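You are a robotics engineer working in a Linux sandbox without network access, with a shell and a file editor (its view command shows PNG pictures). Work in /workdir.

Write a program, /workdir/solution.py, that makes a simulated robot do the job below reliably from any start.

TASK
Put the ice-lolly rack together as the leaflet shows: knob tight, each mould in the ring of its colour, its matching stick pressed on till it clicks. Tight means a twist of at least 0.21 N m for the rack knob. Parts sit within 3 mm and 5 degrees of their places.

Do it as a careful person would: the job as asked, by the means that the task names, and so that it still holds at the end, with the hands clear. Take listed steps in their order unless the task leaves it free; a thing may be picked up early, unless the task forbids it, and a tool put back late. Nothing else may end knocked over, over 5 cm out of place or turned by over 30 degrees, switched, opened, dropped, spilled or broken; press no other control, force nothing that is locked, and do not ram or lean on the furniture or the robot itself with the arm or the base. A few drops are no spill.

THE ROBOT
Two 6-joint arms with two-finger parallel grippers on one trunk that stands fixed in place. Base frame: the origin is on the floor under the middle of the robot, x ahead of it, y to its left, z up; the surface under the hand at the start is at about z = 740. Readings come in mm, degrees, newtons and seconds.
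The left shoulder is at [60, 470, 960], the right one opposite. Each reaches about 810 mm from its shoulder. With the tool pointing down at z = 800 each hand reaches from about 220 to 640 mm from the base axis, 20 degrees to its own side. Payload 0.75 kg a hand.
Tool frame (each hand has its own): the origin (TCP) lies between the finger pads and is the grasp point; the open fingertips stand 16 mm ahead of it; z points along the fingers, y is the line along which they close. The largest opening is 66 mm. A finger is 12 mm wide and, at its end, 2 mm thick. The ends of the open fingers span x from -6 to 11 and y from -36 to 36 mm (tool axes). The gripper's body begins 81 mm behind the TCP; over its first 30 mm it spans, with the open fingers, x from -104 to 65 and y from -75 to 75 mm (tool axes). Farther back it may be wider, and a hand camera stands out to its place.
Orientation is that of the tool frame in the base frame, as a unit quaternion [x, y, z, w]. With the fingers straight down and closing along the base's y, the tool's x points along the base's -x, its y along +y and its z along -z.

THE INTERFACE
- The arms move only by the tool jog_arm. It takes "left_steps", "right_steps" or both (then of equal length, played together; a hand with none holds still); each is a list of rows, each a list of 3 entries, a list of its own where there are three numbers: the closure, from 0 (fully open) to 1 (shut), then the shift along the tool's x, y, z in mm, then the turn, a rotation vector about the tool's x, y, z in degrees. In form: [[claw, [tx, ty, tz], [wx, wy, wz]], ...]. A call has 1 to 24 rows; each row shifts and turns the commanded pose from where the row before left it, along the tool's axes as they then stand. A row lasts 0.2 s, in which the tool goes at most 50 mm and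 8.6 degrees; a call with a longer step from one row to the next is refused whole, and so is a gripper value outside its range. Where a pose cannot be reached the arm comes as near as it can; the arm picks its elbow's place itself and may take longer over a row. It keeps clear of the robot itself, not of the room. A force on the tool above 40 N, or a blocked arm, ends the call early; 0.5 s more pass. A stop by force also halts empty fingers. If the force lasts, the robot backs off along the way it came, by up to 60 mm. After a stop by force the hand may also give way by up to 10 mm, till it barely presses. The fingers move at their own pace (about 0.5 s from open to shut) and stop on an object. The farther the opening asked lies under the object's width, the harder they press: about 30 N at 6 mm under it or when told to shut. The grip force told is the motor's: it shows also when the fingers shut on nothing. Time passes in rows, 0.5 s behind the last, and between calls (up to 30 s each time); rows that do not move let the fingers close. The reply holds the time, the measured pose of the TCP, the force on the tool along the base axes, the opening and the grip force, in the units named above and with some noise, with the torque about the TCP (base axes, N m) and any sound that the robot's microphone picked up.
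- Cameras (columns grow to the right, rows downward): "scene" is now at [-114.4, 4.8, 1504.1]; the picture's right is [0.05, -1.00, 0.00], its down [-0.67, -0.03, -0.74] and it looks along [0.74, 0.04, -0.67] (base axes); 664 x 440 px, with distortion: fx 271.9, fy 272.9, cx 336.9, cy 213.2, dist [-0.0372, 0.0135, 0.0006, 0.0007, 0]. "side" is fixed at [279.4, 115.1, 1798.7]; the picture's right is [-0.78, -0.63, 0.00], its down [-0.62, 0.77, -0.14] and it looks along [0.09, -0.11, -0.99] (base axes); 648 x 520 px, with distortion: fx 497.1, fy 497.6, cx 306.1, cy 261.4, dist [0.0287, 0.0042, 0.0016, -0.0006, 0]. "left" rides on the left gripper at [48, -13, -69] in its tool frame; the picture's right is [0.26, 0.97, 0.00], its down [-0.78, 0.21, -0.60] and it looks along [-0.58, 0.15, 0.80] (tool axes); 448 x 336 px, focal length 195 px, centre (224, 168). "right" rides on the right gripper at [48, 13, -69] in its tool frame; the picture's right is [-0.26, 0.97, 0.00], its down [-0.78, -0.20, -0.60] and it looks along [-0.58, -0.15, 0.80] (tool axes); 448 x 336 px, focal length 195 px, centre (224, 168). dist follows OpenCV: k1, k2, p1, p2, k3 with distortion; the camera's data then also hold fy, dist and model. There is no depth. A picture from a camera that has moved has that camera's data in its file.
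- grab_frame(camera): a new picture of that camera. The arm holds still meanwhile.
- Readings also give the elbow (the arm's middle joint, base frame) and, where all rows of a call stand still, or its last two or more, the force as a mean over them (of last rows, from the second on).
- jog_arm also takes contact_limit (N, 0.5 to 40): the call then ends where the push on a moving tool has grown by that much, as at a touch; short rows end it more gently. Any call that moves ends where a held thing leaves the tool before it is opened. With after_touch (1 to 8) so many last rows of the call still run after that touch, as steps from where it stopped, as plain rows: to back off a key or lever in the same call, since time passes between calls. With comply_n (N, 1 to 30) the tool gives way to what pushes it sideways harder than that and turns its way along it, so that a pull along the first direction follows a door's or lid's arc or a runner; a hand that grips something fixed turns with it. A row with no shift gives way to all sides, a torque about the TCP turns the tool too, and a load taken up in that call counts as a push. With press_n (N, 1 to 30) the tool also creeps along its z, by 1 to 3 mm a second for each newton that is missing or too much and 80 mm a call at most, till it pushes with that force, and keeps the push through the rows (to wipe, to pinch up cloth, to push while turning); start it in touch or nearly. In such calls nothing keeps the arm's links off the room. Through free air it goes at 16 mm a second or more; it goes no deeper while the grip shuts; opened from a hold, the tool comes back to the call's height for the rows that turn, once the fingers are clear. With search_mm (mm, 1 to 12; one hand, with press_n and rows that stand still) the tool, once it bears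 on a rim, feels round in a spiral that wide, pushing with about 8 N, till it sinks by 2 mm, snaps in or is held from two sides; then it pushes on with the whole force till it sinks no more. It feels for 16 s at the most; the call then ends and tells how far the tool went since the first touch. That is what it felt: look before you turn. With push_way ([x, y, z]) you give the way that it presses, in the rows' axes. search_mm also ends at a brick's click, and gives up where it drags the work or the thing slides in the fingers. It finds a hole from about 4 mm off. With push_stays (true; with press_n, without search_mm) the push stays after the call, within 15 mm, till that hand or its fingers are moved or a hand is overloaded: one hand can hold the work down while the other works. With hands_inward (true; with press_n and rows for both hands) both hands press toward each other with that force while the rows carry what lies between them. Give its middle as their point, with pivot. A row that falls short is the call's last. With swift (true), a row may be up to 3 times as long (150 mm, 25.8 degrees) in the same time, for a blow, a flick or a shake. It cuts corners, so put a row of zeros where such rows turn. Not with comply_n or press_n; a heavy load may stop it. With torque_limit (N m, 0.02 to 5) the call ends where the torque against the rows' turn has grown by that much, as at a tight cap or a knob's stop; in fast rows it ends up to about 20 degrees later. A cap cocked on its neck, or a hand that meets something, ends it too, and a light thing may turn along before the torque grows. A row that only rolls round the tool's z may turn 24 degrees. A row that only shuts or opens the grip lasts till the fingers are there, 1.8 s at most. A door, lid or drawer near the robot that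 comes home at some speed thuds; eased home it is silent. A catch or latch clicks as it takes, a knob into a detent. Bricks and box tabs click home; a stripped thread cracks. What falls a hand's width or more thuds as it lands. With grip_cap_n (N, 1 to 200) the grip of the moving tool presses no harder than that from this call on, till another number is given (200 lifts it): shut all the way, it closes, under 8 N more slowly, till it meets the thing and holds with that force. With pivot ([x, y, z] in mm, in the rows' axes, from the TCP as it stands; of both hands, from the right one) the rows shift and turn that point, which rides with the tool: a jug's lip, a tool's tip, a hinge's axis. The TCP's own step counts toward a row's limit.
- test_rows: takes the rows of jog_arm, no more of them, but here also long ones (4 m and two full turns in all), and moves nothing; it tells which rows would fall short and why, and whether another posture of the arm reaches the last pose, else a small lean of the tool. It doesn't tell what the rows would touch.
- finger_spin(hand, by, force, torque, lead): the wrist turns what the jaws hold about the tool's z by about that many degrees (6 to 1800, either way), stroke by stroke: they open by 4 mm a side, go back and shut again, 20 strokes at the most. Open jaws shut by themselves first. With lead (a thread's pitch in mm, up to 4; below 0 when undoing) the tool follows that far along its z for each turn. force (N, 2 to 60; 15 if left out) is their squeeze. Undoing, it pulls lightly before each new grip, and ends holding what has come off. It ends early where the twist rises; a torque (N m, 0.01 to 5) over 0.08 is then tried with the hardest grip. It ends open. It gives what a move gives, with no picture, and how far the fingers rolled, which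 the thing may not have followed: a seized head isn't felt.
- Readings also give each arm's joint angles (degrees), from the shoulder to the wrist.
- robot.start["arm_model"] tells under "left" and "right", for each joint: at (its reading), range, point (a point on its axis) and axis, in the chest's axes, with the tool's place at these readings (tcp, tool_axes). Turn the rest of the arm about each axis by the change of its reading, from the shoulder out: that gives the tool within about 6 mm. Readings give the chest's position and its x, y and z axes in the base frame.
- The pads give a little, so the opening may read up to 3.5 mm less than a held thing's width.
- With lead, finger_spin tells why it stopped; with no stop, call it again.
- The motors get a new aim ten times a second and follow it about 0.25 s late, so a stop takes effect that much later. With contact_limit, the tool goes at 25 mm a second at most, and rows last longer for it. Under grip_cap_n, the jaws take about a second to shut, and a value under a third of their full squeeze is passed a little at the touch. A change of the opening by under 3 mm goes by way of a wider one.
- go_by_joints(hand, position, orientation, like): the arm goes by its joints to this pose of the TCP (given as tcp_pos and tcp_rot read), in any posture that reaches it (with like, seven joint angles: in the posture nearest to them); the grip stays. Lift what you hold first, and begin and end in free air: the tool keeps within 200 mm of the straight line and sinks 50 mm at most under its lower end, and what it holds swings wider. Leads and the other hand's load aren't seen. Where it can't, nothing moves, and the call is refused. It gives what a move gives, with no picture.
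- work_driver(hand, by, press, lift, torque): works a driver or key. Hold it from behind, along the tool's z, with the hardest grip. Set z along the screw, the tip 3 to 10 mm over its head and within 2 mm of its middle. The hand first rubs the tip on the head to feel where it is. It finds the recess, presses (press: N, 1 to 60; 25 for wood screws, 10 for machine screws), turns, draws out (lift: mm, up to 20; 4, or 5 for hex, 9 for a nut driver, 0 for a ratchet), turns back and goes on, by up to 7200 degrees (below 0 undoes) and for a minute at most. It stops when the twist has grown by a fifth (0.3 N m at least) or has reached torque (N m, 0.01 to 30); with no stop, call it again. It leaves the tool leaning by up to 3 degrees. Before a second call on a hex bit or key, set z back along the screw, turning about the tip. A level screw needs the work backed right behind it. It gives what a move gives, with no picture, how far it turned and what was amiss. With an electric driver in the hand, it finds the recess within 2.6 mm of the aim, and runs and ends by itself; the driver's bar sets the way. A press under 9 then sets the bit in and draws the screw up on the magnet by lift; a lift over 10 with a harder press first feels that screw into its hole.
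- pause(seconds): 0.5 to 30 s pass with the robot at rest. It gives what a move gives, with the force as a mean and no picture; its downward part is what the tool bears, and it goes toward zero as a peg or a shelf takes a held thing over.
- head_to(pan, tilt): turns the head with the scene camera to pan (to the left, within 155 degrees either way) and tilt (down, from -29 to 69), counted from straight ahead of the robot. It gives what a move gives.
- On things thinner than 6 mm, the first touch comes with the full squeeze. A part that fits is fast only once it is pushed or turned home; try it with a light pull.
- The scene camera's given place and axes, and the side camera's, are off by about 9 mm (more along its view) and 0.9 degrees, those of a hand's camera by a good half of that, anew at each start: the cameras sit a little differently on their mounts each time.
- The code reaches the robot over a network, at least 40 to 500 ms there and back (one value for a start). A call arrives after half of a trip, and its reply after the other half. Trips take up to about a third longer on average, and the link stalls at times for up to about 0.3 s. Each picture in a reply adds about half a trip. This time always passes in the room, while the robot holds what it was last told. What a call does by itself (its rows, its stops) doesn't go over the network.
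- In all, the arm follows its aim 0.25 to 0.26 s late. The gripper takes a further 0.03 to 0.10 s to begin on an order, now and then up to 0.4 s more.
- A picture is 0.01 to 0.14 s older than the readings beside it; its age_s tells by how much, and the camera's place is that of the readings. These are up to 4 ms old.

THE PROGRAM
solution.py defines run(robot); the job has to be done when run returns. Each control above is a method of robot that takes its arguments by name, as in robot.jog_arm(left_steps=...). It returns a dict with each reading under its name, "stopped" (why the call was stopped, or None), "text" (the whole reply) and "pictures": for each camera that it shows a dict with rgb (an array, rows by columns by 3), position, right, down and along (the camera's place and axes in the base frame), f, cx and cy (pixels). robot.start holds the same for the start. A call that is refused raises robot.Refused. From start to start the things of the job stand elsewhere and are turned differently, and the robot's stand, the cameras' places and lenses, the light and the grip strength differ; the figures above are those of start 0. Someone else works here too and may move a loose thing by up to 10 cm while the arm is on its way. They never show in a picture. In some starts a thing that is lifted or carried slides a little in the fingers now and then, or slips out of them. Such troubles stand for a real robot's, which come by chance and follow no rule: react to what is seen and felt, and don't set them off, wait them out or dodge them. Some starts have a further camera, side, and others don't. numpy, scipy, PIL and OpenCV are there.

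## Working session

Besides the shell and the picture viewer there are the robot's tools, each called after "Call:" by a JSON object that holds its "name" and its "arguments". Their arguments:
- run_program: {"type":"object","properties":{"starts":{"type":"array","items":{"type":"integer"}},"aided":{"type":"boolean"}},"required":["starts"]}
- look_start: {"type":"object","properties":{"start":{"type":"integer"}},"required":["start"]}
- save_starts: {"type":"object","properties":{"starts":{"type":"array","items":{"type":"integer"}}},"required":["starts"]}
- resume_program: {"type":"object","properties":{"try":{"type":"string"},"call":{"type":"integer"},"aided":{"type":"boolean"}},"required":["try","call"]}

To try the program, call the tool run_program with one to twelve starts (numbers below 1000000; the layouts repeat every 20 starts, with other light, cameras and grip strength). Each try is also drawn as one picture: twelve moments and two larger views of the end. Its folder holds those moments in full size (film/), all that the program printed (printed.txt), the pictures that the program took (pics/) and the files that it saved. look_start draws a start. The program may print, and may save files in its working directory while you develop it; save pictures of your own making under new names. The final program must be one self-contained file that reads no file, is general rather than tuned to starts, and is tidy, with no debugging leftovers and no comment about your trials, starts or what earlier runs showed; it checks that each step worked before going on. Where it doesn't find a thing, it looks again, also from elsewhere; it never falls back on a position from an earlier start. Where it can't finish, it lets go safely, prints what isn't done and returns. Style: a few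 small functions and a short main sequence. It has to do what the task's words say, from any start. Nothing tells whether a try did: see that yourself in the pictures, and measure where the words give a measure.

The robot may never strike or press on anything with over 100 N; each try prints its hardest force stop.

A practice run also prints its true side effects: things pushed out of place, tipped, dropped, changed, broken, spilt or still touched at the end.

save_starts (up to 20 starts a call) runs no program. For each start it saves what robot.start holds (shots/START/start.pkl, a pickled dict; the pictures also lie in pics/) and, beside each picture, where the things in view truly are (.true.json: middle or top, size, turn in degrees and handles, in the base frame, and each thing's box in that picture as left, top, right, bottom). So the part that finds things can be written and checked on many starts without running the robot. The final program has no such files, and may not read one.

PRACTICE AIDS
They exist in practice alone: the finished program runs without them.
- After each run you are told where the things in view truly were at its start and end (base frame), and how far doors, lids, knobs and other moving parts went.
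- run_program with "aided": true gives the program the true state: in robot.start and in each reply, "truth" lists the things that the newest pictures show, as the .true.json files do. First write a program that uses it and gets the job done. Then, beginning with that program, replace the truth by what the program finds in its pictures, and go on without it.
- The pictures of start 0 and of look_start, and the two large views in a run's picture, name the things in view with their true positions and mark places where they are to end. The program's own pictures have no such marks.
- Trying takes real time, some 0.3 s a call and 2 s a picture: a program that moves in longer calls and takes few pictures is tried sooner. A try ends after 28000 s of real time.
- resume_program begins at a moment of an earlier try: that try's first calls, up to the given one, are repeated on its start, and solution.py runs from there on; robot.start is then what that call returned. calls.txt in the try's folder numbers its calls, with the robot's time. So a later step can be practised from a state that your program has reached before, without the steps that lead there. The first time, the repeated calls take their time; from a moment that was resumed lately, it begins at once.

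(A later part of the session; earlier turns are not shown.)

View /workdir/v/a.png

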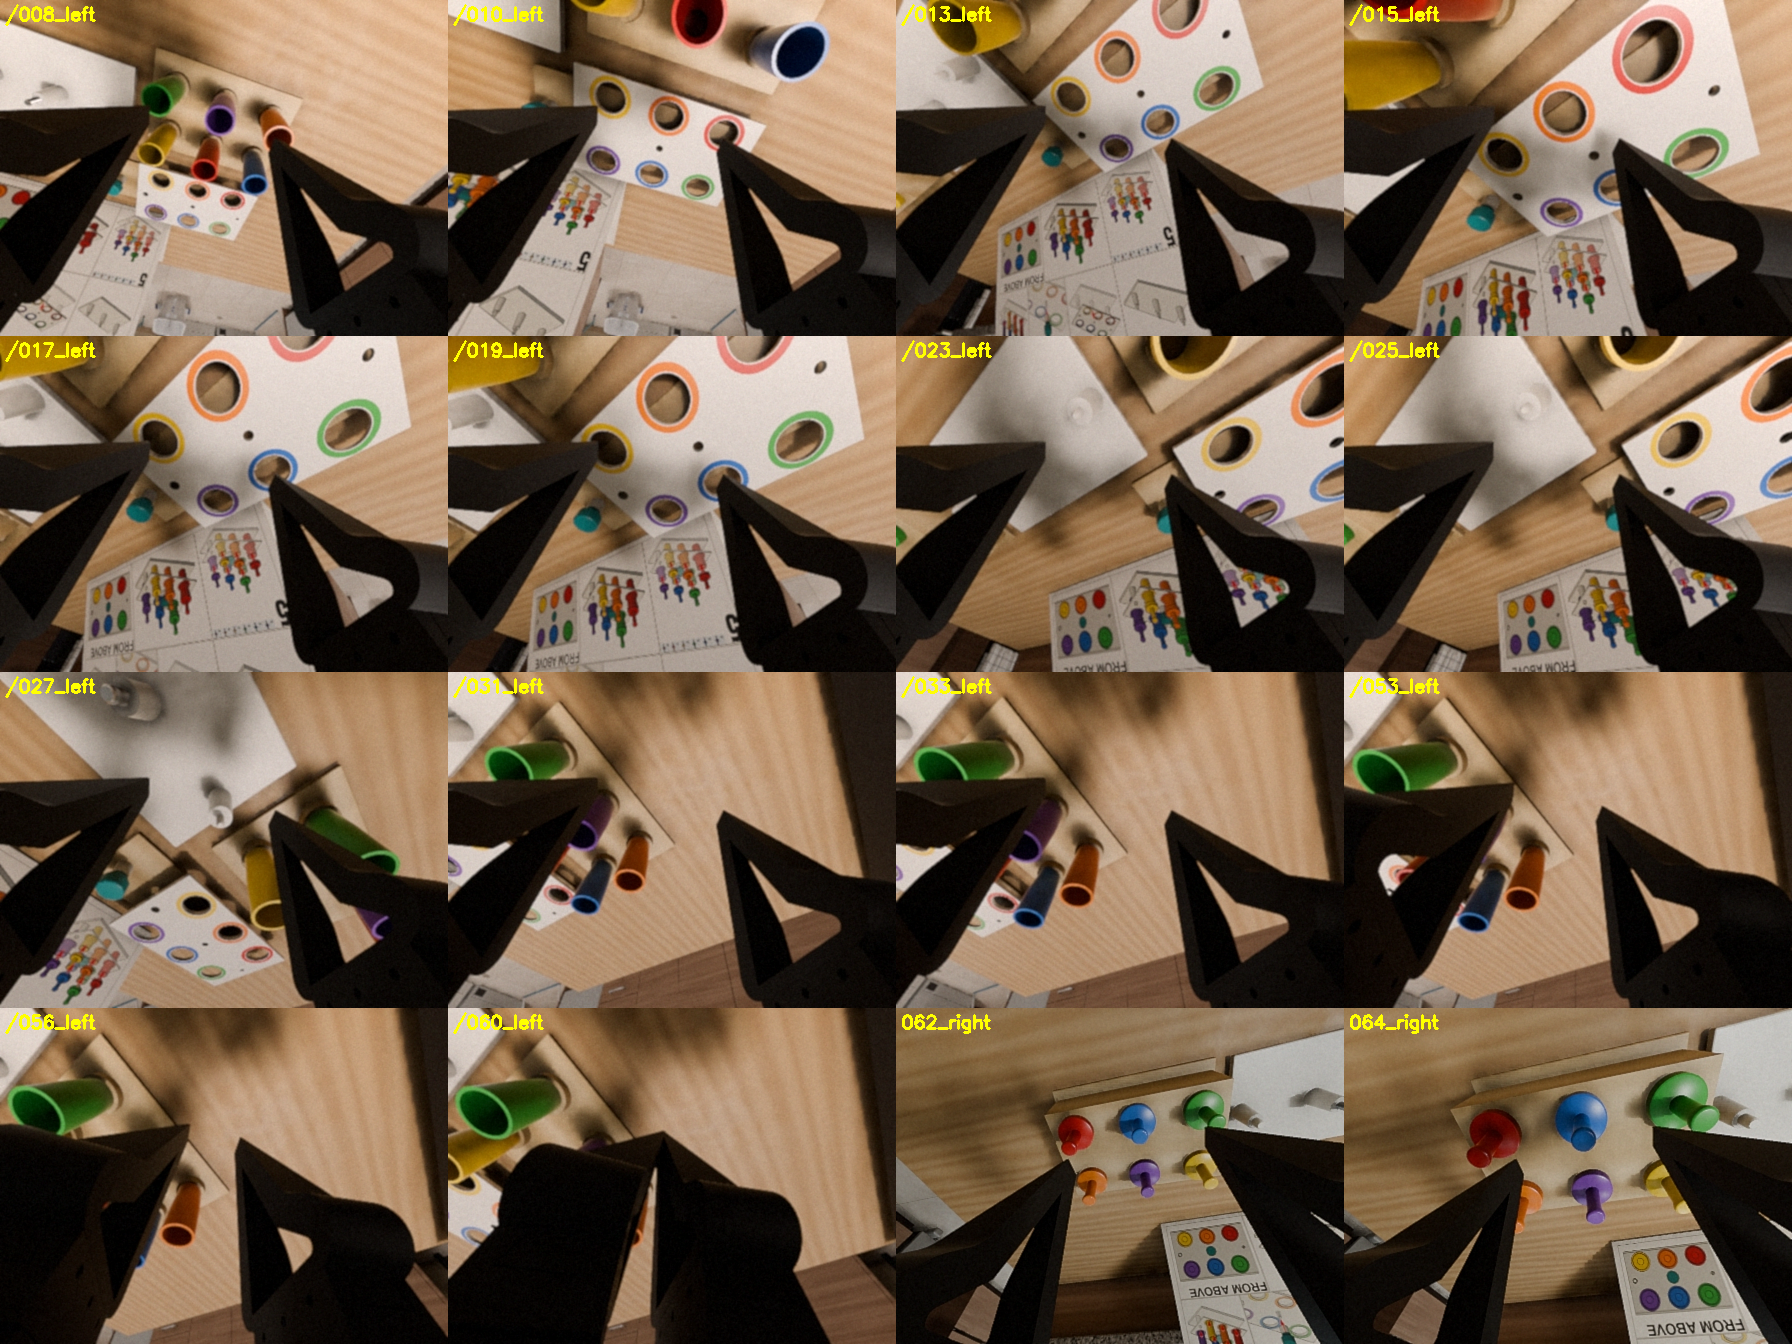

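```bash
mkdir -p /workdir/dev; cd /workdir/dev; cat > kin.py <<'EOF'
import numpy as np
from scipy.spatial.transform import Rotation as Rot
def rx(a): c,s=np.cos(a),np.sin(a); return np.array([[1,0,0],[0,c,-s],[0,s,c]])
def ry(a): c,s=np.cos(a),np.sin(a); return np.array([[c,0,s],[0,1,0],[-s,0,c]])
def rz(a): c,s=np.cos(a),np.sin(a); return np.array([[c,-s,0],[s,c,0],[0,0,1]])
SIDE={'left':1,'right':-1}
TOOL=np.array([[0,0,1.],[0,1,0],[-1,0,0]])
def T(R=np.eye(3),p=(0,0,0)):
    M=np.eye(4);M[:3,:3]=R;M[:3,3]=p;return M
def fk(h,q):
    s=SIDE[h];q=np.radians(q)
    R=rz(-s*q[0])@ry(q[1]);p=np.array([60,470*s,960.])+R@[60,0,300]
    R=R@ry(q[2]-np.pi/2);p=p+R@[300,0,0]
    R=R@rx(-s*q[3])@ry(q[4])@rx(-s*q[5])
    return T(R@TOOL,p+R@[199.7,0,0])
def ik(h,M):
    s=SIDE[h];R=M[:3,:3]@TOOL.T
    w=M[:3,3]-R@[199.7,0,0]-[60,470*s,960.]
    a=np.arctan2(w[1],w[0]);r=np.hypot(*w[:2]);d=np.linalg.norm(w);L=np.hypot(60,300);o=np.arctan2(60,300)
    if d>=L+300: return None
    q2=np.arctan2(r,w[2])-np.arccos((L*L+d*d-9e4)/(2*L*d))-o
    q4=np.pi-np.arccos((L*L+9e4-d*d)/(600*L))+o
    W=(rz(a)@ry(q2+q4-np.pi/2)).T@R
    e=Rot.from_matrix(W).as_euler('XYX')
    return np.degrees([-s*a,q2,q4,-s*e[0],e[1],-s*e[2]])
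def aim(yaw,lean=0):
    return rz(np.radians(yaw))@ry(np.radians(180-lean))
def rpose(o,h): return T(Rot.from_quat(o[h+'_tcp_rot']).as_matrix(),o[h+'_tcp_pos'])
def rq(o,h): return np.delete(o[h+'_joint angles'],2)
def cpose(p): return T(np.c_[p['right'],p['down'],p['along']],p['position'])
EOF
python3 -c "
from kin import *
import pickle
np.set_printoptions(precision=2,suppress=True,linewidth=200)
L=pickle.load(open('../runs/002_start0/log.pkl','rb'))
for e in L[:30:3]+L[-4:]:
    if e[0]=='jog':
        o=e[-1];h=e[1]
        M=fk(h,rq(o,h));N=rpose(o,h)
        print(h,M[:3,3]-N[:3,3],Rot.from_matrix(M[:3,:3]@N[:3,:3].T).as_rotvec(degrees=True),ik(h,N),rq(o,h))
s=pickle.load(open('../shots/0/start.pkl','rb'))
for h in SIDE:
    m=s['arm_model'][h];M=fk(h,np.delete(m['at'],2));print(M,m['tcp'],m['tool_axes'])
    np.set_printoptions(precision=4);print(np.linalg.inv(M)@cpose(s['pictures'][h]))
print(aim(30,20))
"

```

```text
right [ 0.25 -0.15  0.04] [-0.03  0.05  0.02] [ 14.73 -12.87 116.18   0.32  77.44  14.54] [ 14.7 -12.8 116.1   0.3  77.5  14.5]
left [ 0.39 -0.21 -0.1 ] [-0.01 -0.06 -0.09] [25.69 44.83 50.72  0.41 84.51 25.88] [25.7 44.9 50.6  0.4 84.5 25.8]
left [-0.24 -0.77 -0.66] [-0.06  0.11 -0.2 ] [ 24.46  67.52  15.35   0.39  95.65 -27.86] [ 24.5  68.5  13.5   0.5  96.6 -28. ]
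left [ 0.06 -0.3  -0.21] [ 0.05 -0.03 -0.09] [43.36 61.34 31.37  0.06 88.88 80.45] [43.4 61.5 31.1  0.  89.  80.4]
left [-0.18 -0.69 -0.29] [ 0.02  0.02 -0.1 ] [ 40.     8.21 111.56   0.2   60.6   77.6 ] [ 40.1   8.3 111.5   0.2  60.6  77.6]
right [ 0.8   0.34 -0.28] [ 0.04 -0.    0.05] [33.03 15.74 89.68  0.17 74.2  32.99] [33.  15.9 89.5  0.2 74.2 32.9]
right [-0.04  0.45  0.08] [ 0.03 -0.07  0.05] [31.45 24.12 88.59  0.41 67.47 31.29] [31.5 24.1 88.6  0.4 67.4 31.3]
[[ -1.     0.    -0.01 329.27]
 [  0.     1.     0.01 130.23]
 [  0.01   0.01  -1.   988.46]
 [  0.     0.     0.     1.  ]] [329.1, 130.6, 28.6] [[-1.0, 0.0008, 0.0079], [0.0009, 1.0, 0.0097], [-0.0079, 0.0097, -0.9999]]
[[  0.2561  -0.7765  -0.5755  47.9533]
 [  0.9665   0.2061   0.1521 -12.6434]
 [  0.0004  -0.5954   0.8035 -68.347 ]
 [  0.       0.       0.       1.    ]]
[[  -1.       -0.0018   -0.0069  325.3215]
 [  -0.0017    1.       -0.0088 -139.472 ]
 [   0.0069   -0.0088   -0.9999 1045.3735]
 [   0.        0.        0.        1.    ]] [325.1, -139.8, 85.4] [[-1.0, -0.0009, 0.0061], [-0.0009, 1.0, -0.0089], [-0.0061, -0.0089, -0.9999]]
[[ -0.2574  -0.7763  -0.5754  48.0784]
 [  0.9663  -0.2058  -0.1546  12.9389]
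 [  0.0015  -0.5958   0.8032 -69.8145]
 [  0.       0.       0.       1.    ]]
[[-0.8138 -0.5     0.2962]
 [-0.4698  0.866   0.171 ]
 [-0.342   0.     -0.9397]]
```

```bash
cd /workdir/dev; cat > mot0.py <<'EOF'
import pickle, os, time
LOG=[]
def extra(o): return [l for l in o['text'].split('\n') if not l.startswith(('left_','right_','chest','head','clock','left joints allow','right joints allow'))]
class Arm:
    def __init__(s,robot,h,cmd=None):
        s.r=robot;s.h=h;s.last=robot.start;s.claw=0
        s.M=rpose(s.last,h) if cmd is None else cmd
    def rows(s,M,step=30,astep=7):
        A=s.M;rv=Rot.from_matrix(A[:3,:3].T@M[:3,:3]).as_rotvec(degrees=True);d=M[:3,3]-A[:3,3]
        n=int(max(1,np.ceil(np.linalg.norm(d)/step),np.ceil(np.linalg.norm(rv)/astep)))
        rows=[];Rc=A[:3,:3]
        for i in range(n):
            rows.append([s.claw,list(map(float,Rc.T@d/n)),list(map(float,rv/n))])
            Rc=Rc@Rot.from_rotvec(rv/n,degrees=True).as_matrix()
        return rows
    def go(s,p,R=None,step=30,hold=0,**kw):
        M=T(s.M[:3,:3] if R is None else R,p)
        q=ik(s.h,M)
        assert q is not None and q[1]<70 and abs(q[4])<125,(p,q)
        rows=s.rows(M,step)+[[s.claw,[0,0,0],[0,0,0]]]*hold
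        for i in range(0,len(rows),24):
            o=s.r.jog_arm(**{s.h+'_steps':rows[i:i+24]},**kw)
        s.M=M;s.last=o
        s.show(o)
        return o
    def show(s,o):
        M=s.M;N=rpose(o,s.h)
        LOG.append(('jog',s.h,M,o))
        print(s.h,'cmd',np.round(M[:3,3],1),'err',np.round(N[:3,3]-M[:3,3],1),np.round(Rot.from_matrix(N[:3,:3]@M[:3,:3].T).as_rotvec(degrees=True),1),'F',o[s.h+'_wrist_force'],'w',o[s.h+'_grip_width'],o['stopped'],o['clock'],extra(o))
def grab(robot,c):
    o=robot.grab_frame(camera=c);LOG.append(('grab',c,o));return o
EOF
cat > e1.py <<'EOF'
def run(robot):
  try:
    L=Arm(robot,'left');R=Arm(robot,'right')
    def v(A,p,yaw,lean):
        A.go(p,aim(yaw,lean));grab(robot,A.h)
    R.go([330,-400,1000],aim(0))
    v(L,[560,230,900],0,0)
    v(L,[590,230,860],0,0)
    v(L,[610,230,830],0,10)
    v(L,[610,170,830],-30,15)
    v(L,[590,270,830],-60,0)
    v(L,[600,240,830],-90,10)
    v(L,[600,250,830],60,0)
    L.go([590,230,880],aim(-20,15))
    v(L,[610,100,850],-30,25)
    v(L,[612,95,812],-35,35)
    v(L,[590,110,812],-35,45)
    L.go([590,110,890],aim(-40,30))
    v(L,[470,30,890],-45,15)
    v(L,[470,30,850],-45,15)
    v(L,[470,60,835],0,15)
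    v(L,[470,40,835],-20,30)
    v(L,[430,60,800],0,20)
    v(L,[420,40,790],-10,30)
    v(L,[400,40,790],-10,50)
    L.go([380,60,880],aim(0,20))
    L.go([380,160,880],aim(0,0))
    v(L,[415,160,860],0,0)
    L.go([350,160,870],aim(0,20))
    v(L,[370,160,810],0,20)
    v(L,[370,230,810],0,30)
    L.go([330,300,950],aim(0,0))
    v(R,[420,-50,900],45,10)
    v(R,[470,-70,840],45,10)
    v(R,[470,-70,835],10,25)
    v(R,[420,-70,800],0,25)
    R.go([400,-70,890],aim(0,10))
    v(R,[440,-165,880],0,0)
    R.go([380,-165,880],aim(0,20))
    v(R,[400,-165,845],0,30)
    v(R,[380,-233,845],0,45)
    R.go([380,-233,900],aim(0,45))
    v(R,[600,-120,950],20,40)
    v(R,[650,-120,900],20,40)
    R.go([500,-230,950],aim(0,20))
    R.go([330,-300,1000],aim(90,0))
    robot.head_to(pan=0,tilt=48);grab(robot,'scene');grab(robot,'side')
  finally:
    pickle.dump(LOG,open('log.pkl','wb'))
EOF
cat kin.py mot0.py e1.py > ../solution.py
```

```text
(no output)
```

Call:
{"name": "run_program", "arguments": {"starts": [0], "aided": true}}

```text
start 0: the program ran to its end; ended at 78 s after 73 calls; force stops 0; side effects: none; picture: runs/003_start0/film.png
truly, at the start (base frame, mm): lolly stand middle [490.0, -4.0, 774.0], turned -91.0 degrees; lolly rack plate middle [627.0, 230.0, 770.0], turned -90.0 degrees; red lolly mould middle [497.0, 230.0, 789.0], turned 180.0 degrees; orange lolly mould middle [427.0, 300.0, 789.0], turned 180.0 degrees; yellow lolly mould middle [497.0, 160.0, 789.0], turned 180.0 degrees; green lolly mould middle [427.0, 160.0, 789.0], turned 180.0 degrees; blue lolly mould middle [497.0, 300.0, 789.0], turned 180.0 degrees; purple lolly mould middle [427.0, 230.0, 789.0], turned 180.0 degrees; rack knob middle [627.0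, 85.0, 767.0], turned 180.0 degrees; red lolly stick middle [446.0, -303.0, 807.0], turned 177.0 degrees; orange lolly stick middle [516.0, -307.0, 807.0], turned 177.0 degrees; yellow lolly stick middle [522.0, -167.0, 807.0], turned 177.0 degrees; green lolly stick middle [452.0, -163.0, 807.0], turned 177.0 degrees; blue lolly stick middle [449.0, -233.0, 807.0], turned 177.0 degrees; purple lolly stick middle [519.0, -237.0, 807.0], turned 177.0 degrees; mould board middle [462.0, 230.0, 750.0], turned -90.0 degrees
truly, at the end (base frame, mm): lolly stand middle [490.0, -4.0, 774.0], turned -91.0 degrees; lolly rack plate middle [628.0, 231.0, 770.0], turned -92.0 degrees; red lolly mould middle [497.0, 230.0, 789.0], turned 180.0 degrees; orange lolly mould middle [427.0, 300.0, 789.0], turned 180.0 degrees; yellow lolly mould middle [486.0, 164.0, 793.0], turned -180.0 degrees; green lolly mould middle [427.0, 160.0, 789.0], turned 180.0 degrees; blue lolly mould middle [497.0, 300.0, 789.0], turned 180.0 degrees; purple lolly mould middle [427.0, 230.0, 789.0], turned 180.0 degrees; rack knob middle [627.0, 85.0, 767.0], turned 180.0 degrees; red lolly stick middle [446.0, -303.0, 807.0], turned 177.0 degrees; orange lolly stick middle [516.0, -307.0, 807.0], turned 177.0 degrees; yellow lolly stick middle [522.0, -167.0, 807.0], turned 177.0 degrees; green lolly stick middle [452.0, -163.0, 807.0], turned 177.0 degrees; blue lolly stick middle [449.0, -233.0, 807.0], turned 177.0 degrees; purple lolly stick middle [519.0, -237.0, 807.0], turned 177.0 degrees; mould board middle [462.0, 230.0, 750.0], turned -90.0 degrees
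-0.3 -0.4 -0.1] F [-7.9, 11.7, 2.3] w 66.1 None 36.0 []
left cmd [420.  40. 790.] err [ 2.2 -0.5  1.1] [-0.2  0.5  0.3] F [4.8, -7.3, 2.4] w 66.1 None 37.5 []
left cmd [400.  40. 790.] err [ 1.4 -1.1 -1.7] [-0.1  0.8  0.3] F [4.4, -5.9, -1.5] w 66.1 None 38.9 []
left cmd [380.  60. 880.] err [ -3.1   2.2 -15.3] [1.5 0.8 0.1] F [-1.8, 1.7, -7.0] w 66.1 None 41.0 []
left cmd [380. 160. 880.] err [-0.3 -2.3 -8.8] [0.7 0.5 0. ] F [10.9, -10.2, -3.3] w 66.1 None 42.4 []
left cmd [415. 160. 860.] err [-3.  -0.2  4.3] [-0.2 -0.1 -0. ] F [-12.3, 8.9, -1.2] w 66.1 None 43.5 []
left cmd [350. 160. 870.] err [ 0.9  0.4 -7.3] [0.9 1.1 0.4] F [7.5, -10.2, -3.5] w 66.1 None 44.9 []
left cmd [370. 160. 810.] err [-2.4 -1.6  5.3] [-0.3 -0.   0.2] F [-4.9, 5.1, 3.3] w 66.1 None 46.2 []
left cmd [370. 230. 810.] err [-1.6 -2.4 -5.5] [0.2 0.9 0.5] F [6.4, -8.5, -6.9] w 66.1 None 47.6 []
left cmd [330. 300. 950.] err [-2.5  0.  -8.2] [0.3 0.9 0. ] F [-0.9, -0.4, -6.7] w 66.1 None 49.6 []
right cmd [420. -50. 900.] err [-0.9 -1.8  3.5] [ 0.2 -0.1 -0.5] F [-11.5, -14.5, -1.8] w 66.1 None 52.9 []
right cmd [470. -70. 840.] err [-2.2  0.8  4. ] [-0.2  0.1 -0.2] F [-13.8, -14.3, 1.7] w 66.1 None 54.3 []
right cmd [470. -70. 835.] err [ -1.3  -2.4 -17.7] [-1.2  1.4 -0. ] F [13.1, 16.5, -5.7] w 66.1 None 56.4 []
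right cmd [420. -70. 800.] err [  0.7  -2.4 -13. ] [-1.   0.9 -0.1] F [9.4, 14.1, -3.9] w 66.1 None 57.8 []
right cmd [400. -70. 890.] err [ -3.1  -2.5 -19.4] [-1.8  1.1  0.3] F [0.1, -0.9, -7.4] w 66.1 None 59.5 []
right cmd [ 440. -165.  880.] err [  0.    1.4 -13.6] [-0.9  0.7 -0.1] F [14.9, 11.5, -4.3] w 66.1 None 61.0 []
right cmd [ 380. -165.  880.] err [ 1.8 -0.2 -9.3] [-0.9  1.2 -0.4] F [9.2, 12.3, -3.8] w 66.1 None 62.4 []
right cmd [ 400. -165.  845.] err [3.6 1.3 8.3] [ 0.7 -0.3 -0.5] F [1.8, 2.2, 5.3] w 66.1 None 63.5 []
right cmd [ 380. -233.  845.] err [ 1.1  1.  -6.4] [-0.4  1.  -0.5] F [8.1, 8.2, -9.1] w 66.1 None 64.9 []
right cmd [ 380. -233.  900.] err [ -1.7  -2.5 -10.1] [-1.1  1.   0. ] F [0.2, -1.3, -9.4] w 66.1 None 66.2 []
right cmd [ 600. -120.  950.] err [-3.7  1.   2.7] [0.2 0.2 0.2] F [-16.7, -11.3, -2.7] w 66.1 None 68.7 []
right cmd [ 650. -120.  900.] err [-3.   0.8  2.1] [0.3 0.4 0.2] F [-21.7, -14.1, -2.2] w 66.1 None 70.2 []
right cmd [ 500. -230.  950.] err [  1.6   3.5 -12.8] [-0.3  1.   0.4] F [14.3, 10.3, -1.6] w 66.1 None 72.4 []
right cmd [ 330. -300. 1000.] err [ 3.6  1.9 -4.2] [-0.   0.3 -0.5] F [11.2, 6.7, -0.2] w 66.1 None 75.8 []
```

```bash
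cd /workdir; head -20 runs/003_start0/printed.txt; cat > dev/mont.py <<'EOF'
import cv2,numpy as np,glob,sys,os
def mont(fs,out,cols=4,scale=1,crop=None):
    ims=[]
    for f in fs:
        i=cv2.imread(f) if isinstance(f,str) else f
        if crop: i=i[crop[1]:crop[3],crop[0]:crop[2]]
        i=cv2.resize(i,None,fx=scale,fy=scale,interpolation=cv2.INTER_CUBIC)
        if isinstance(f,str): cv2.putText(i,os.path.basename(f)[:-4],(5,20),0,0.6,(0,255,255),2)
        ims.append(i)
    H=max(i.shape[0] for i in ims);W=max(i.shape[1] for i in ims)
    ims=[cv2.copyMakeBorder(i,0,H-i.shape[0],0,W-i.shape[1],0) for i in ims]
    while len(ims)%cols: ims.append(ims[0]*0)
    cv2.imwrite(out,np.vstack([np.hstack(ims[i:i+cols]) for i in range(0,len(ims),cols)]))
if __name__=='__main__':
    mont(sys.argv[4:],sys.argv[1],int(sys.argv[2]),float(sys.argv[3]))
EOF
python3 dev/mont.py v/a.png 4 1 $(ls runs/003_start0/pics/*_left.png | tail -n +2);python3 dev/mont.py v/b.png 4 1 $(ls runs/003_start0/pics/*_right.png | tail -n +2); ls runs/003_start0/pics/*s[ic]*.png
```

```text
right cmd [ 330. -400. 1000.] err [ 1.8  2.5 -3.2] [0.1 0.8 0.1] F [12.4, 4.0, 3.6] w 66.1 None 2.5 []
left cmd [560. 230. 900.] err [-1.7 -1.3  2.4] [-0.2  0.2 -0.1] F [-11.7, 5.1, -0.7] w 66.1 None 5.1 []
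left cmd [590. 230. 860.] err [-1.3 -1.4  2.1] [-0.5  0.1 -0. ] F [-24.0, 11.1, -2.7] w 66.1 None 6.4 []
left cmd [610. 230. 830.] err [ -3.8   2.  -17.2] [ 0.2  2.3 -0.1] F [23.4, -9.4, -2.0] w 66.1 None 7.7 []
left cmd [610. 170. 830.] err [-0.8  1.5  0.1] [-0.   0.6  0.5] F [-20.2, 12.2, 0.0] w 66.1 None 9.5 []
left cmd [590. 270. 830.] err [ -3.   -3.  -19.8] [0.  1.8 0.3] F [23.1, -9.6, -5.2] w 66.1 None 11.4 []
left cmd [600. 240. 830.] err [-1.9 -2.5  0.2] [-0.3  0.4  0.1] F [-11.7, 3.8, 1.8] w 66.1 None 13.3 []
left cmd [600. 250. 830.] err [-1.1 -1.9  1.8] [-0.7  0.  -0.3] F [-24.7, 11.3, -0.1] w 66.1 None 18.6 []
left cmd [590. 230. 880.] err [ -2.3   0.6 -18.7] [0.5 2.2 0.4] F [21.4, -9.6, -2.2] w 66.1 None 21.9 []
left cmd [610. 100. 850.] err [-1.3  2.1  1.6] [-0.2  0.9  0.4] F [-20.0, 12.9, 0.8] w 66.1 None 23.6 []
left cmd [612.  95. 812.] err [ -5.    0.  -19.1] [ 1.2  2.  -0.1] F [17.9, -13.3, -4.8] w 66.1 None 24.8 []
left cmd [590. 110. 812.] err [ -2.9  -1.7 -16.9] [0.7 2.  0.1] F [14.4, -11.0, -5.9] w 66.1 None 26.1 []
left cmd [590. 110. 890.] err [ -5.6   0.5 -23.4] [0.4 1.9 0.3] F [-1.8, 0.3, -6.8] w 66.1 None 27.5 []
left cmd [470.  30. 890.] err [-0.2  1.9 -4.8] [0.3 0.7 0. ] F [-10.8, 12.9, -3.9] w 66.1 None 29.1 []
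left cmd [470.  30. 850.] err [ 2.1 -1.3  8.5] [-0.4 -0.1  0.1] F [2.7, -1.6, 3.9] w 66.1 None 30.4 []
left cmd [470.  60. 835.] err [ 1.2 -2.   3. ] [-0.9 -0.1 -0.2] F [4.7, -3.8, 2.4] w 66.1 None 32.7 []
left cmd [470.  40. 835.] err [ -1.3   3.1 -17.5] [1.2 1.4 0.8] F [12.9, -15.7, -5.4] w 66.1 None 34.3 []
left cmd [430.  60. 800.] err [ 1.7 -0.3  5.5] [-0.3 -0.4 -0.1] F [-7.9, 11.7, 2.3] w 66.1 None 36.0 []
left cmd [420.  40. 790.] err [ 2.2 -0.5  1.1] [-0.2  0.5  0.3] F [4.8, -7.3, 2.4] w 66.1 None 37.5 []
left cmd [400.  40. 790.] err [ 1.4 -1.1 -1.7] [-0.1  0.8  0.3] F [4.4, -5.9, -1.5] w 66.1 None 38.9 []
runs/003_start0/pics/000_scene.png
runs/003_start0/pics/000_side.png
runs/003_start0/pics/085_scene.png
runs/003_start0/pics/086_side.png
```

View /workdir/v/a.png

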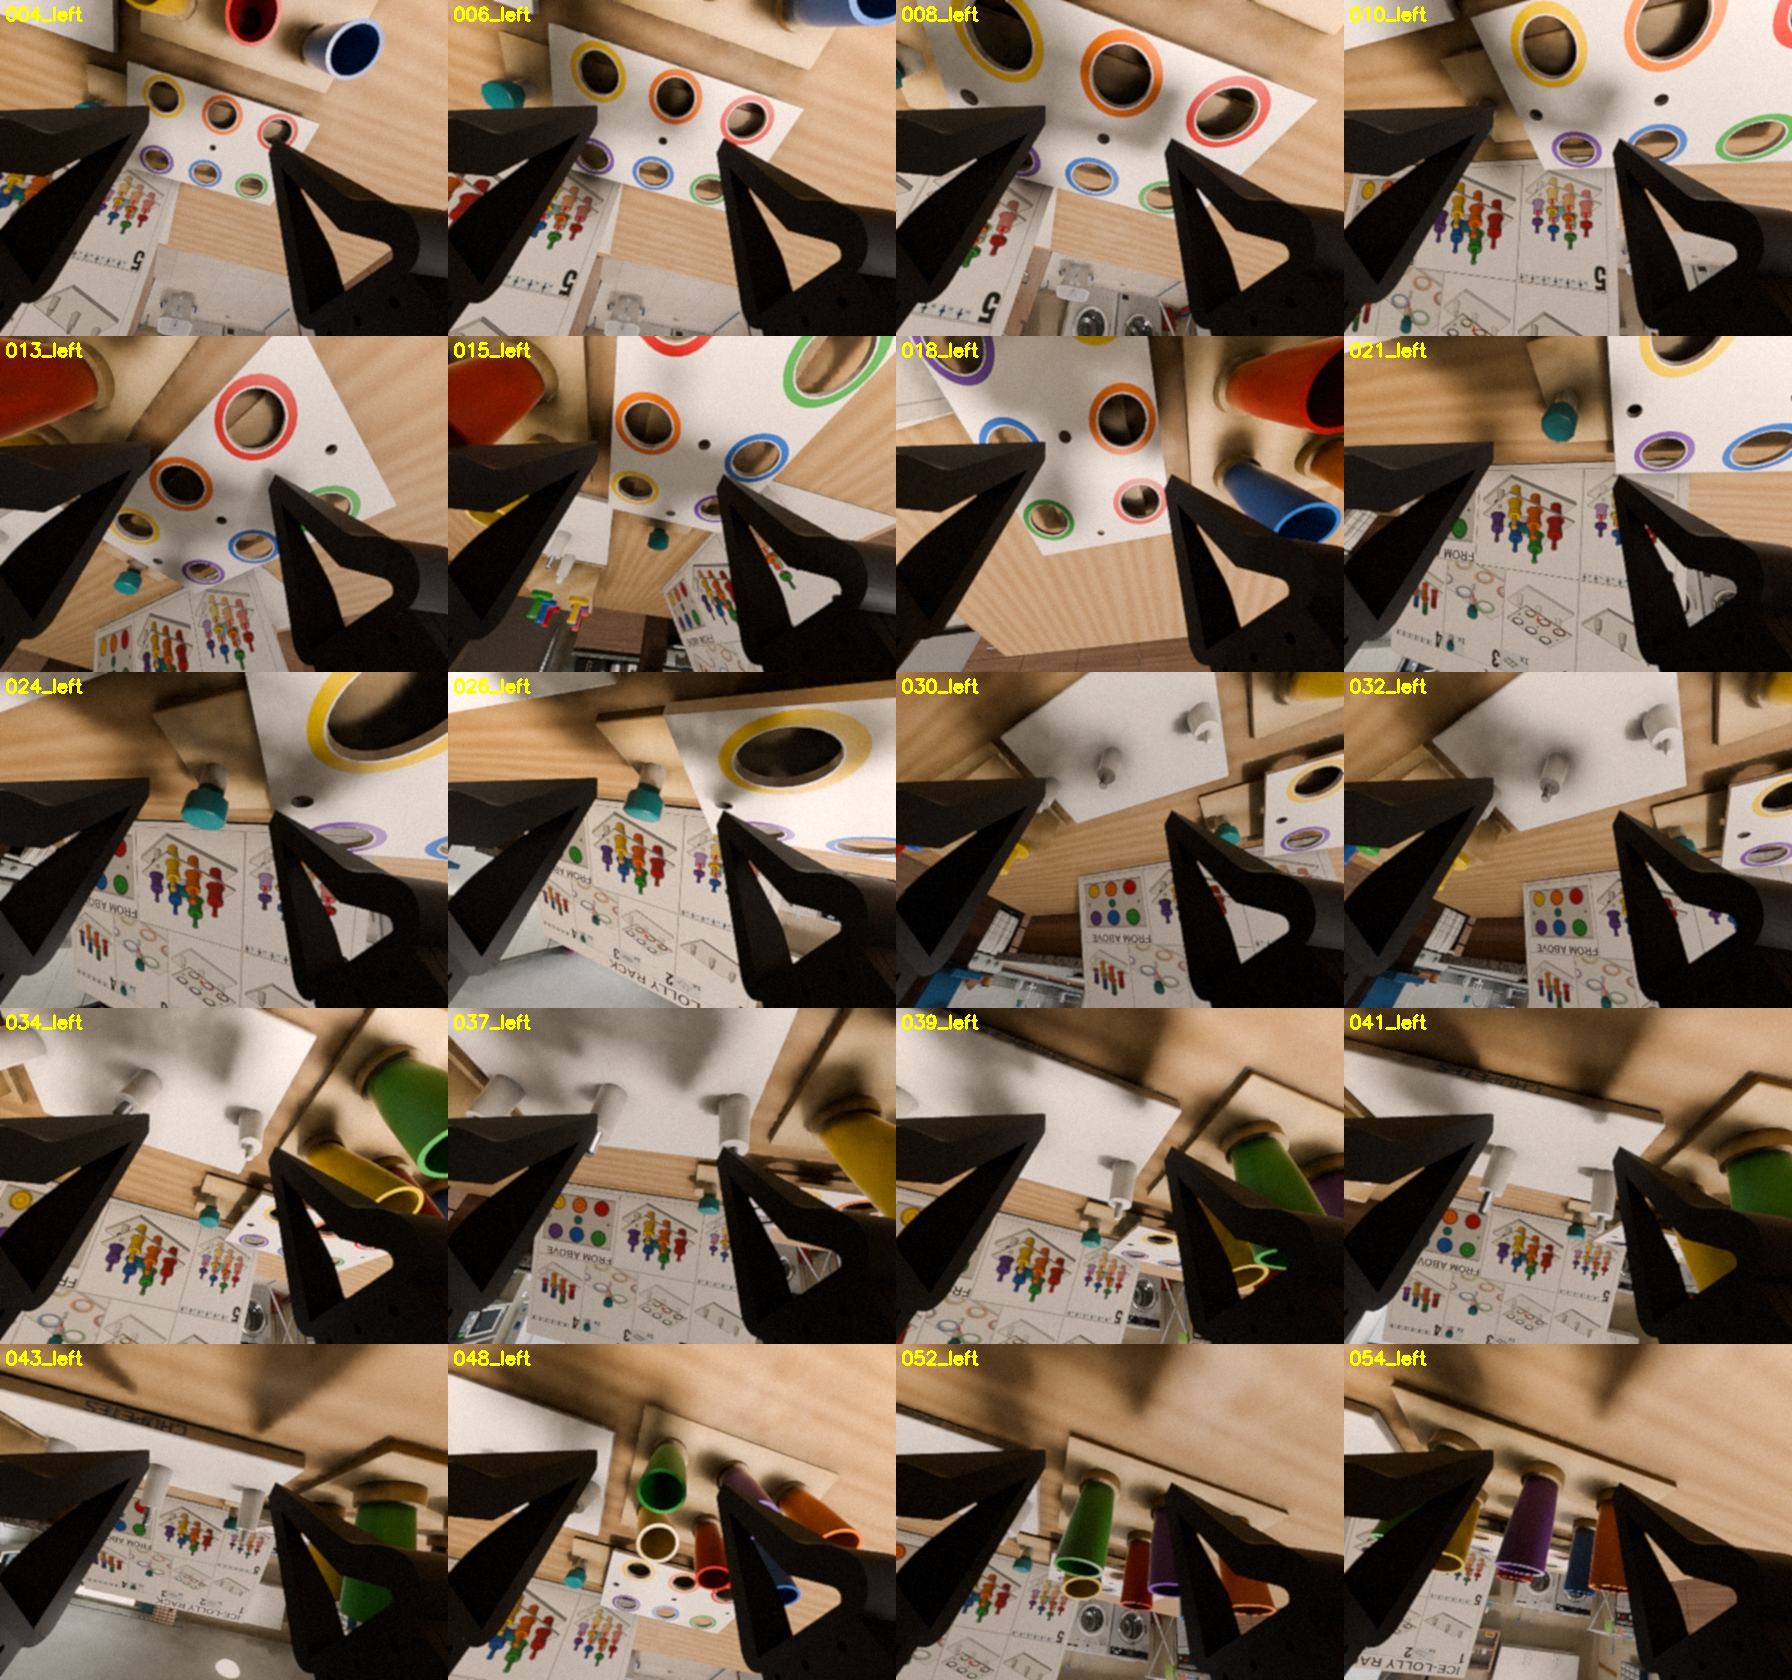

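View /workdir/v/b.png

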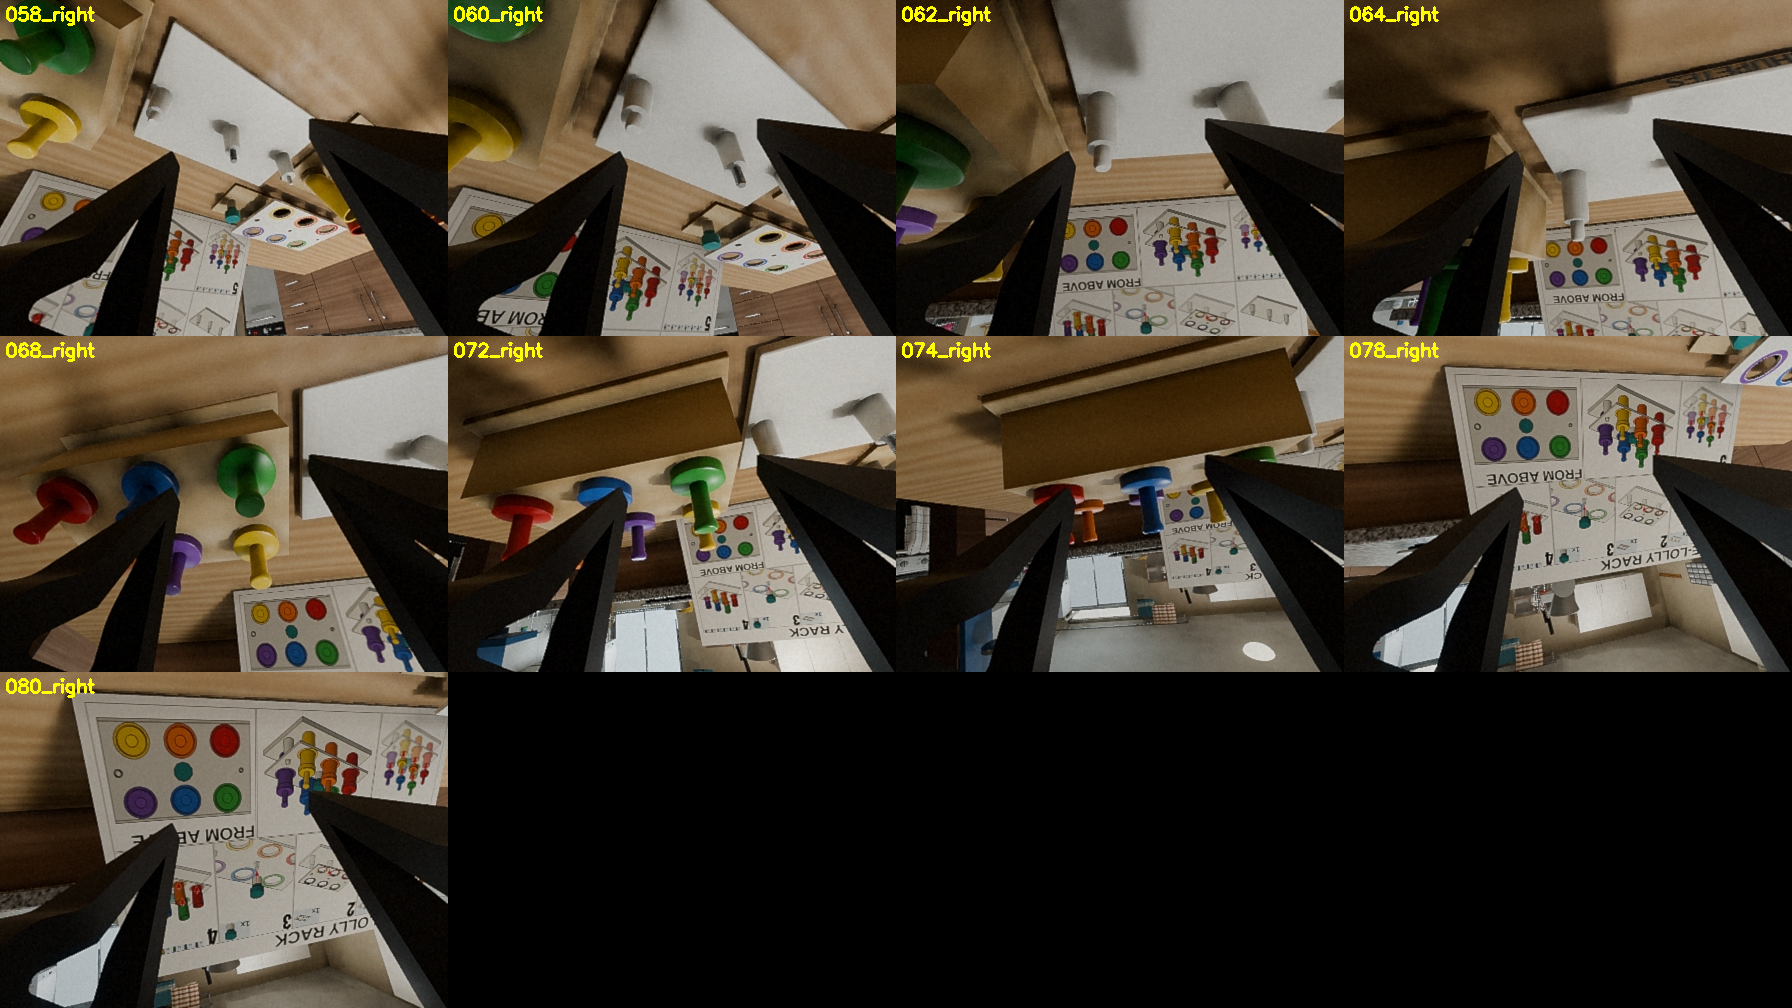

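```bash
cd /workdir; python3 -c "
import sys;sys.path.insert(0,'dev')
from mont import *
P='runs/003_start0/pics/'
def c(f,x0,y0,x1,y1,s): return cv2.resize(cv2.imread(P+f)[y0:y1,x0:x1],None,fx=s,fy=s,interpolation=cv2.INTER_CUBIC)
mont([c('085_scene.png',180,110,500,290,3),c('086_side.png',60,0,560,520,1.1),c('024_left.png',150,60,270,180,4.5),c('041_left.png',110,110,310,240,4.4),c('062_right.png',150,60,400,190,3.8),c('072_right.png',140,100,320,240,4)],'v/a.png',2)
"
```

```text
(no output)
```

View /workdir/v/a.png

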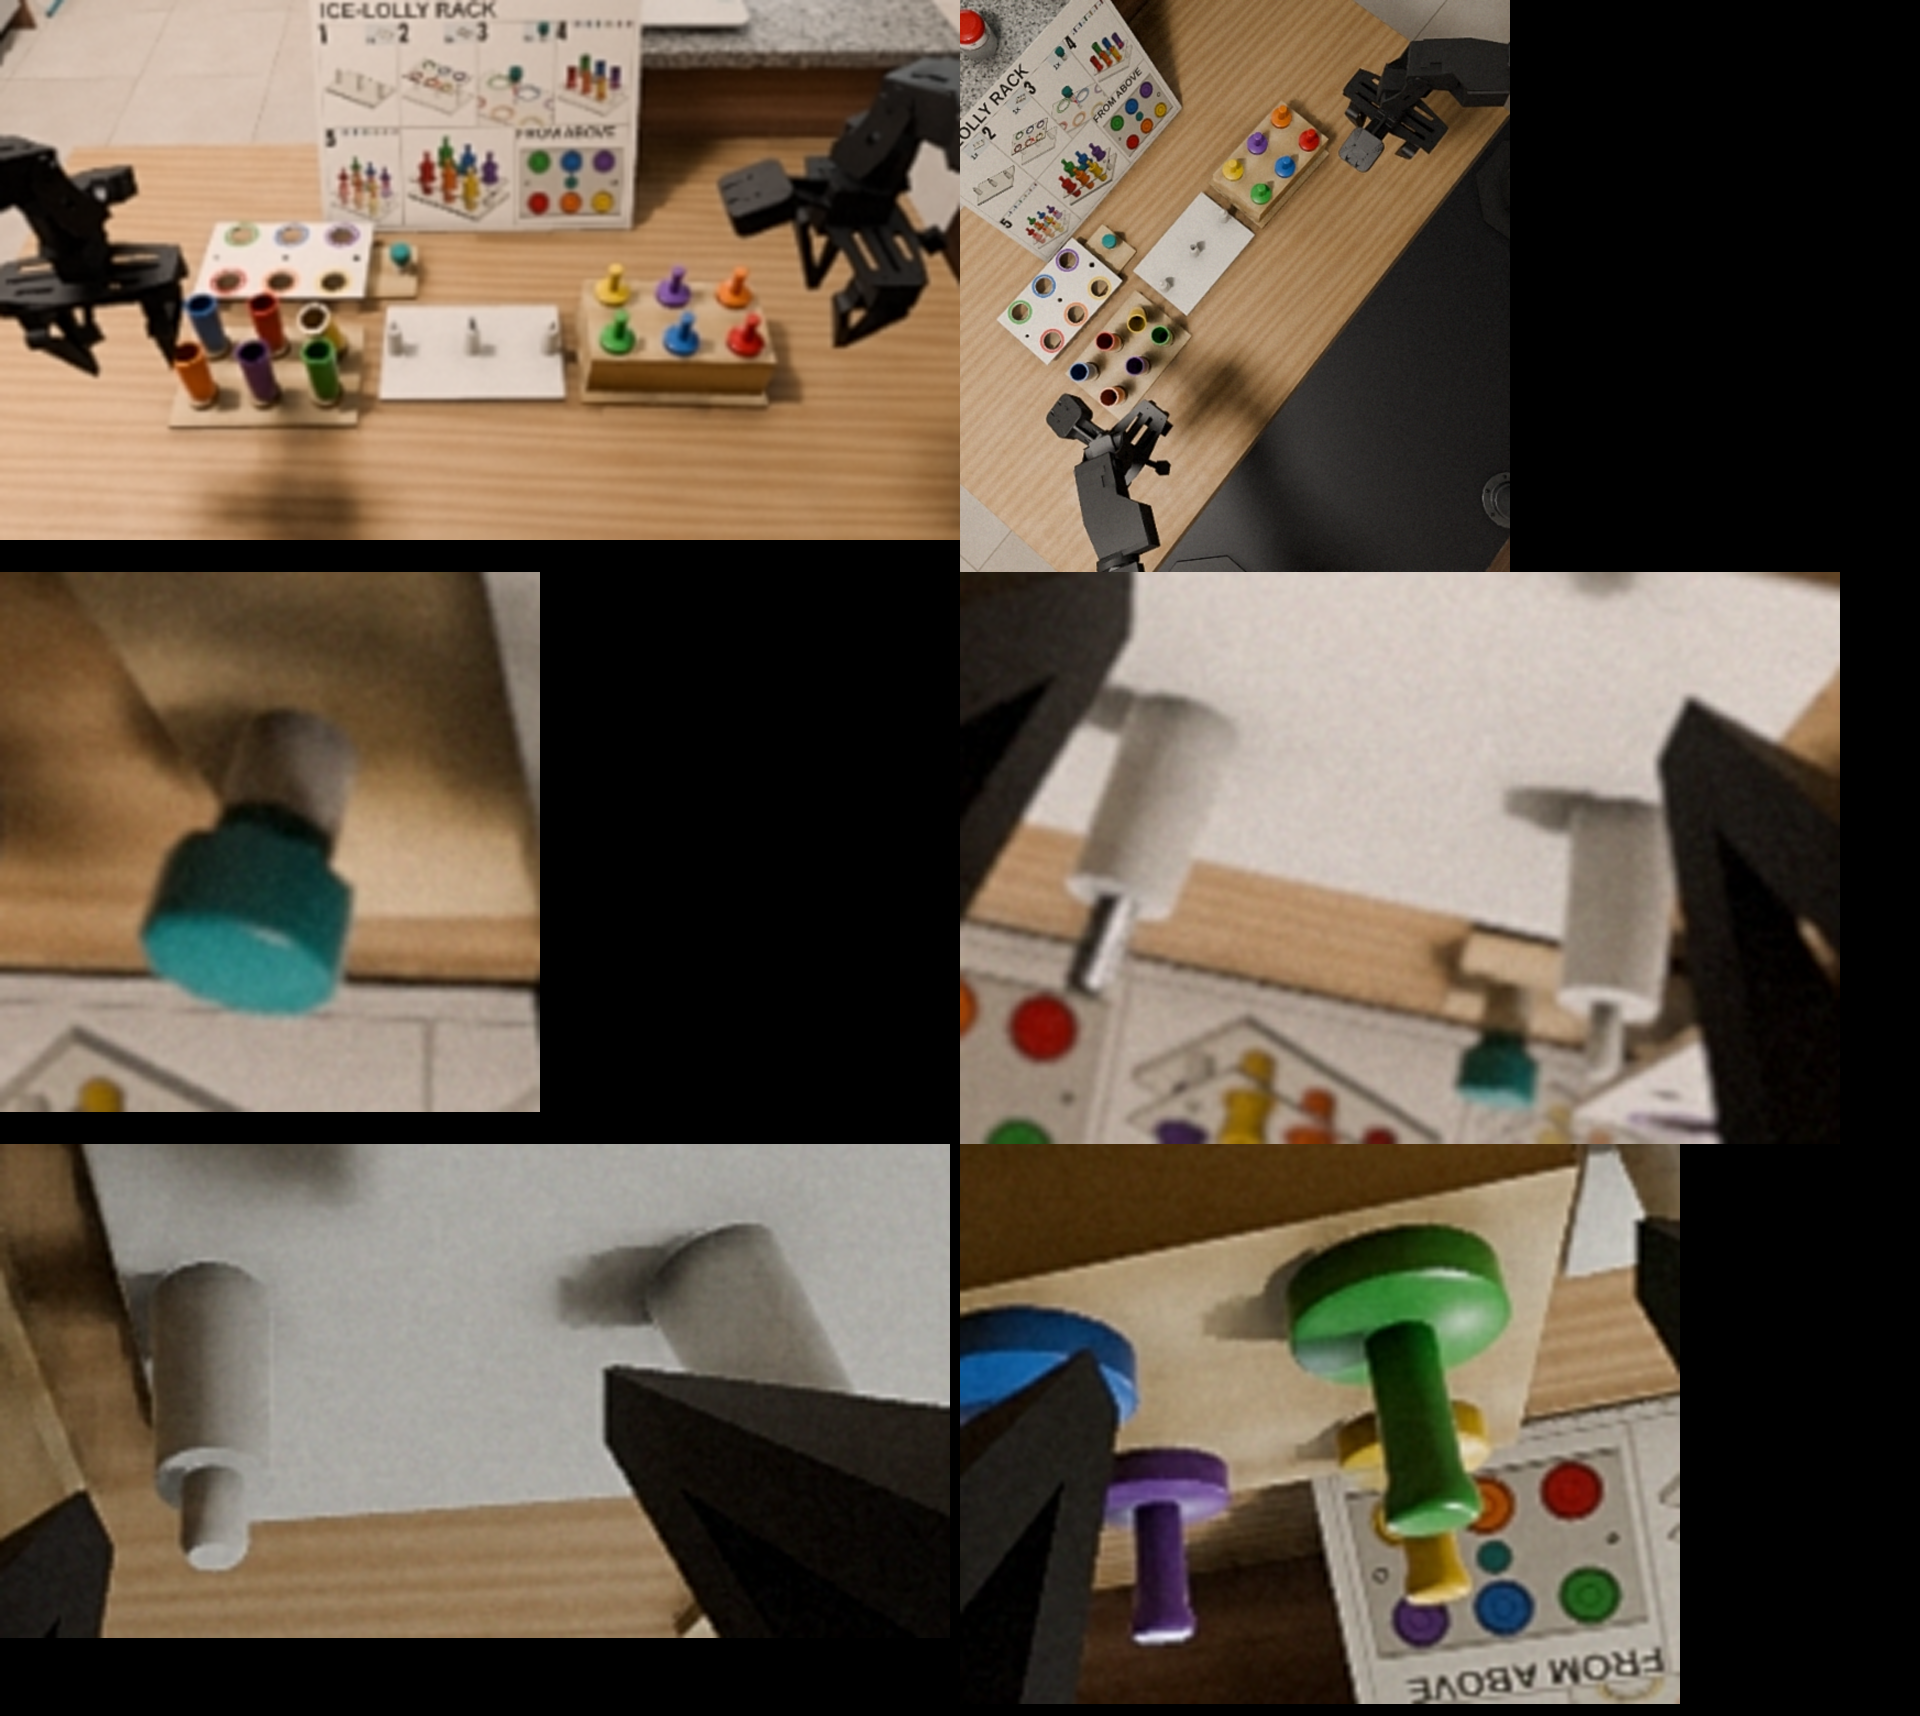

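```bash
cd /workdir/dev; cat > g1.py <<'EOF'
import cv2,numpy as np,json
from kin import *
np.set_printoptions(precision=2,suppress=True,linewidth=200)
P='../runs/002_start0/pics/'
im=cv2.imread(P+'015_left.png')
cv2.imwrite('../v/a.png',cv2.resize(im,None,fx=4,fy=4,interpolation=cv2.INTER_CUBIC))
EOF
python3 g1.py
```

```text
(no output)
```

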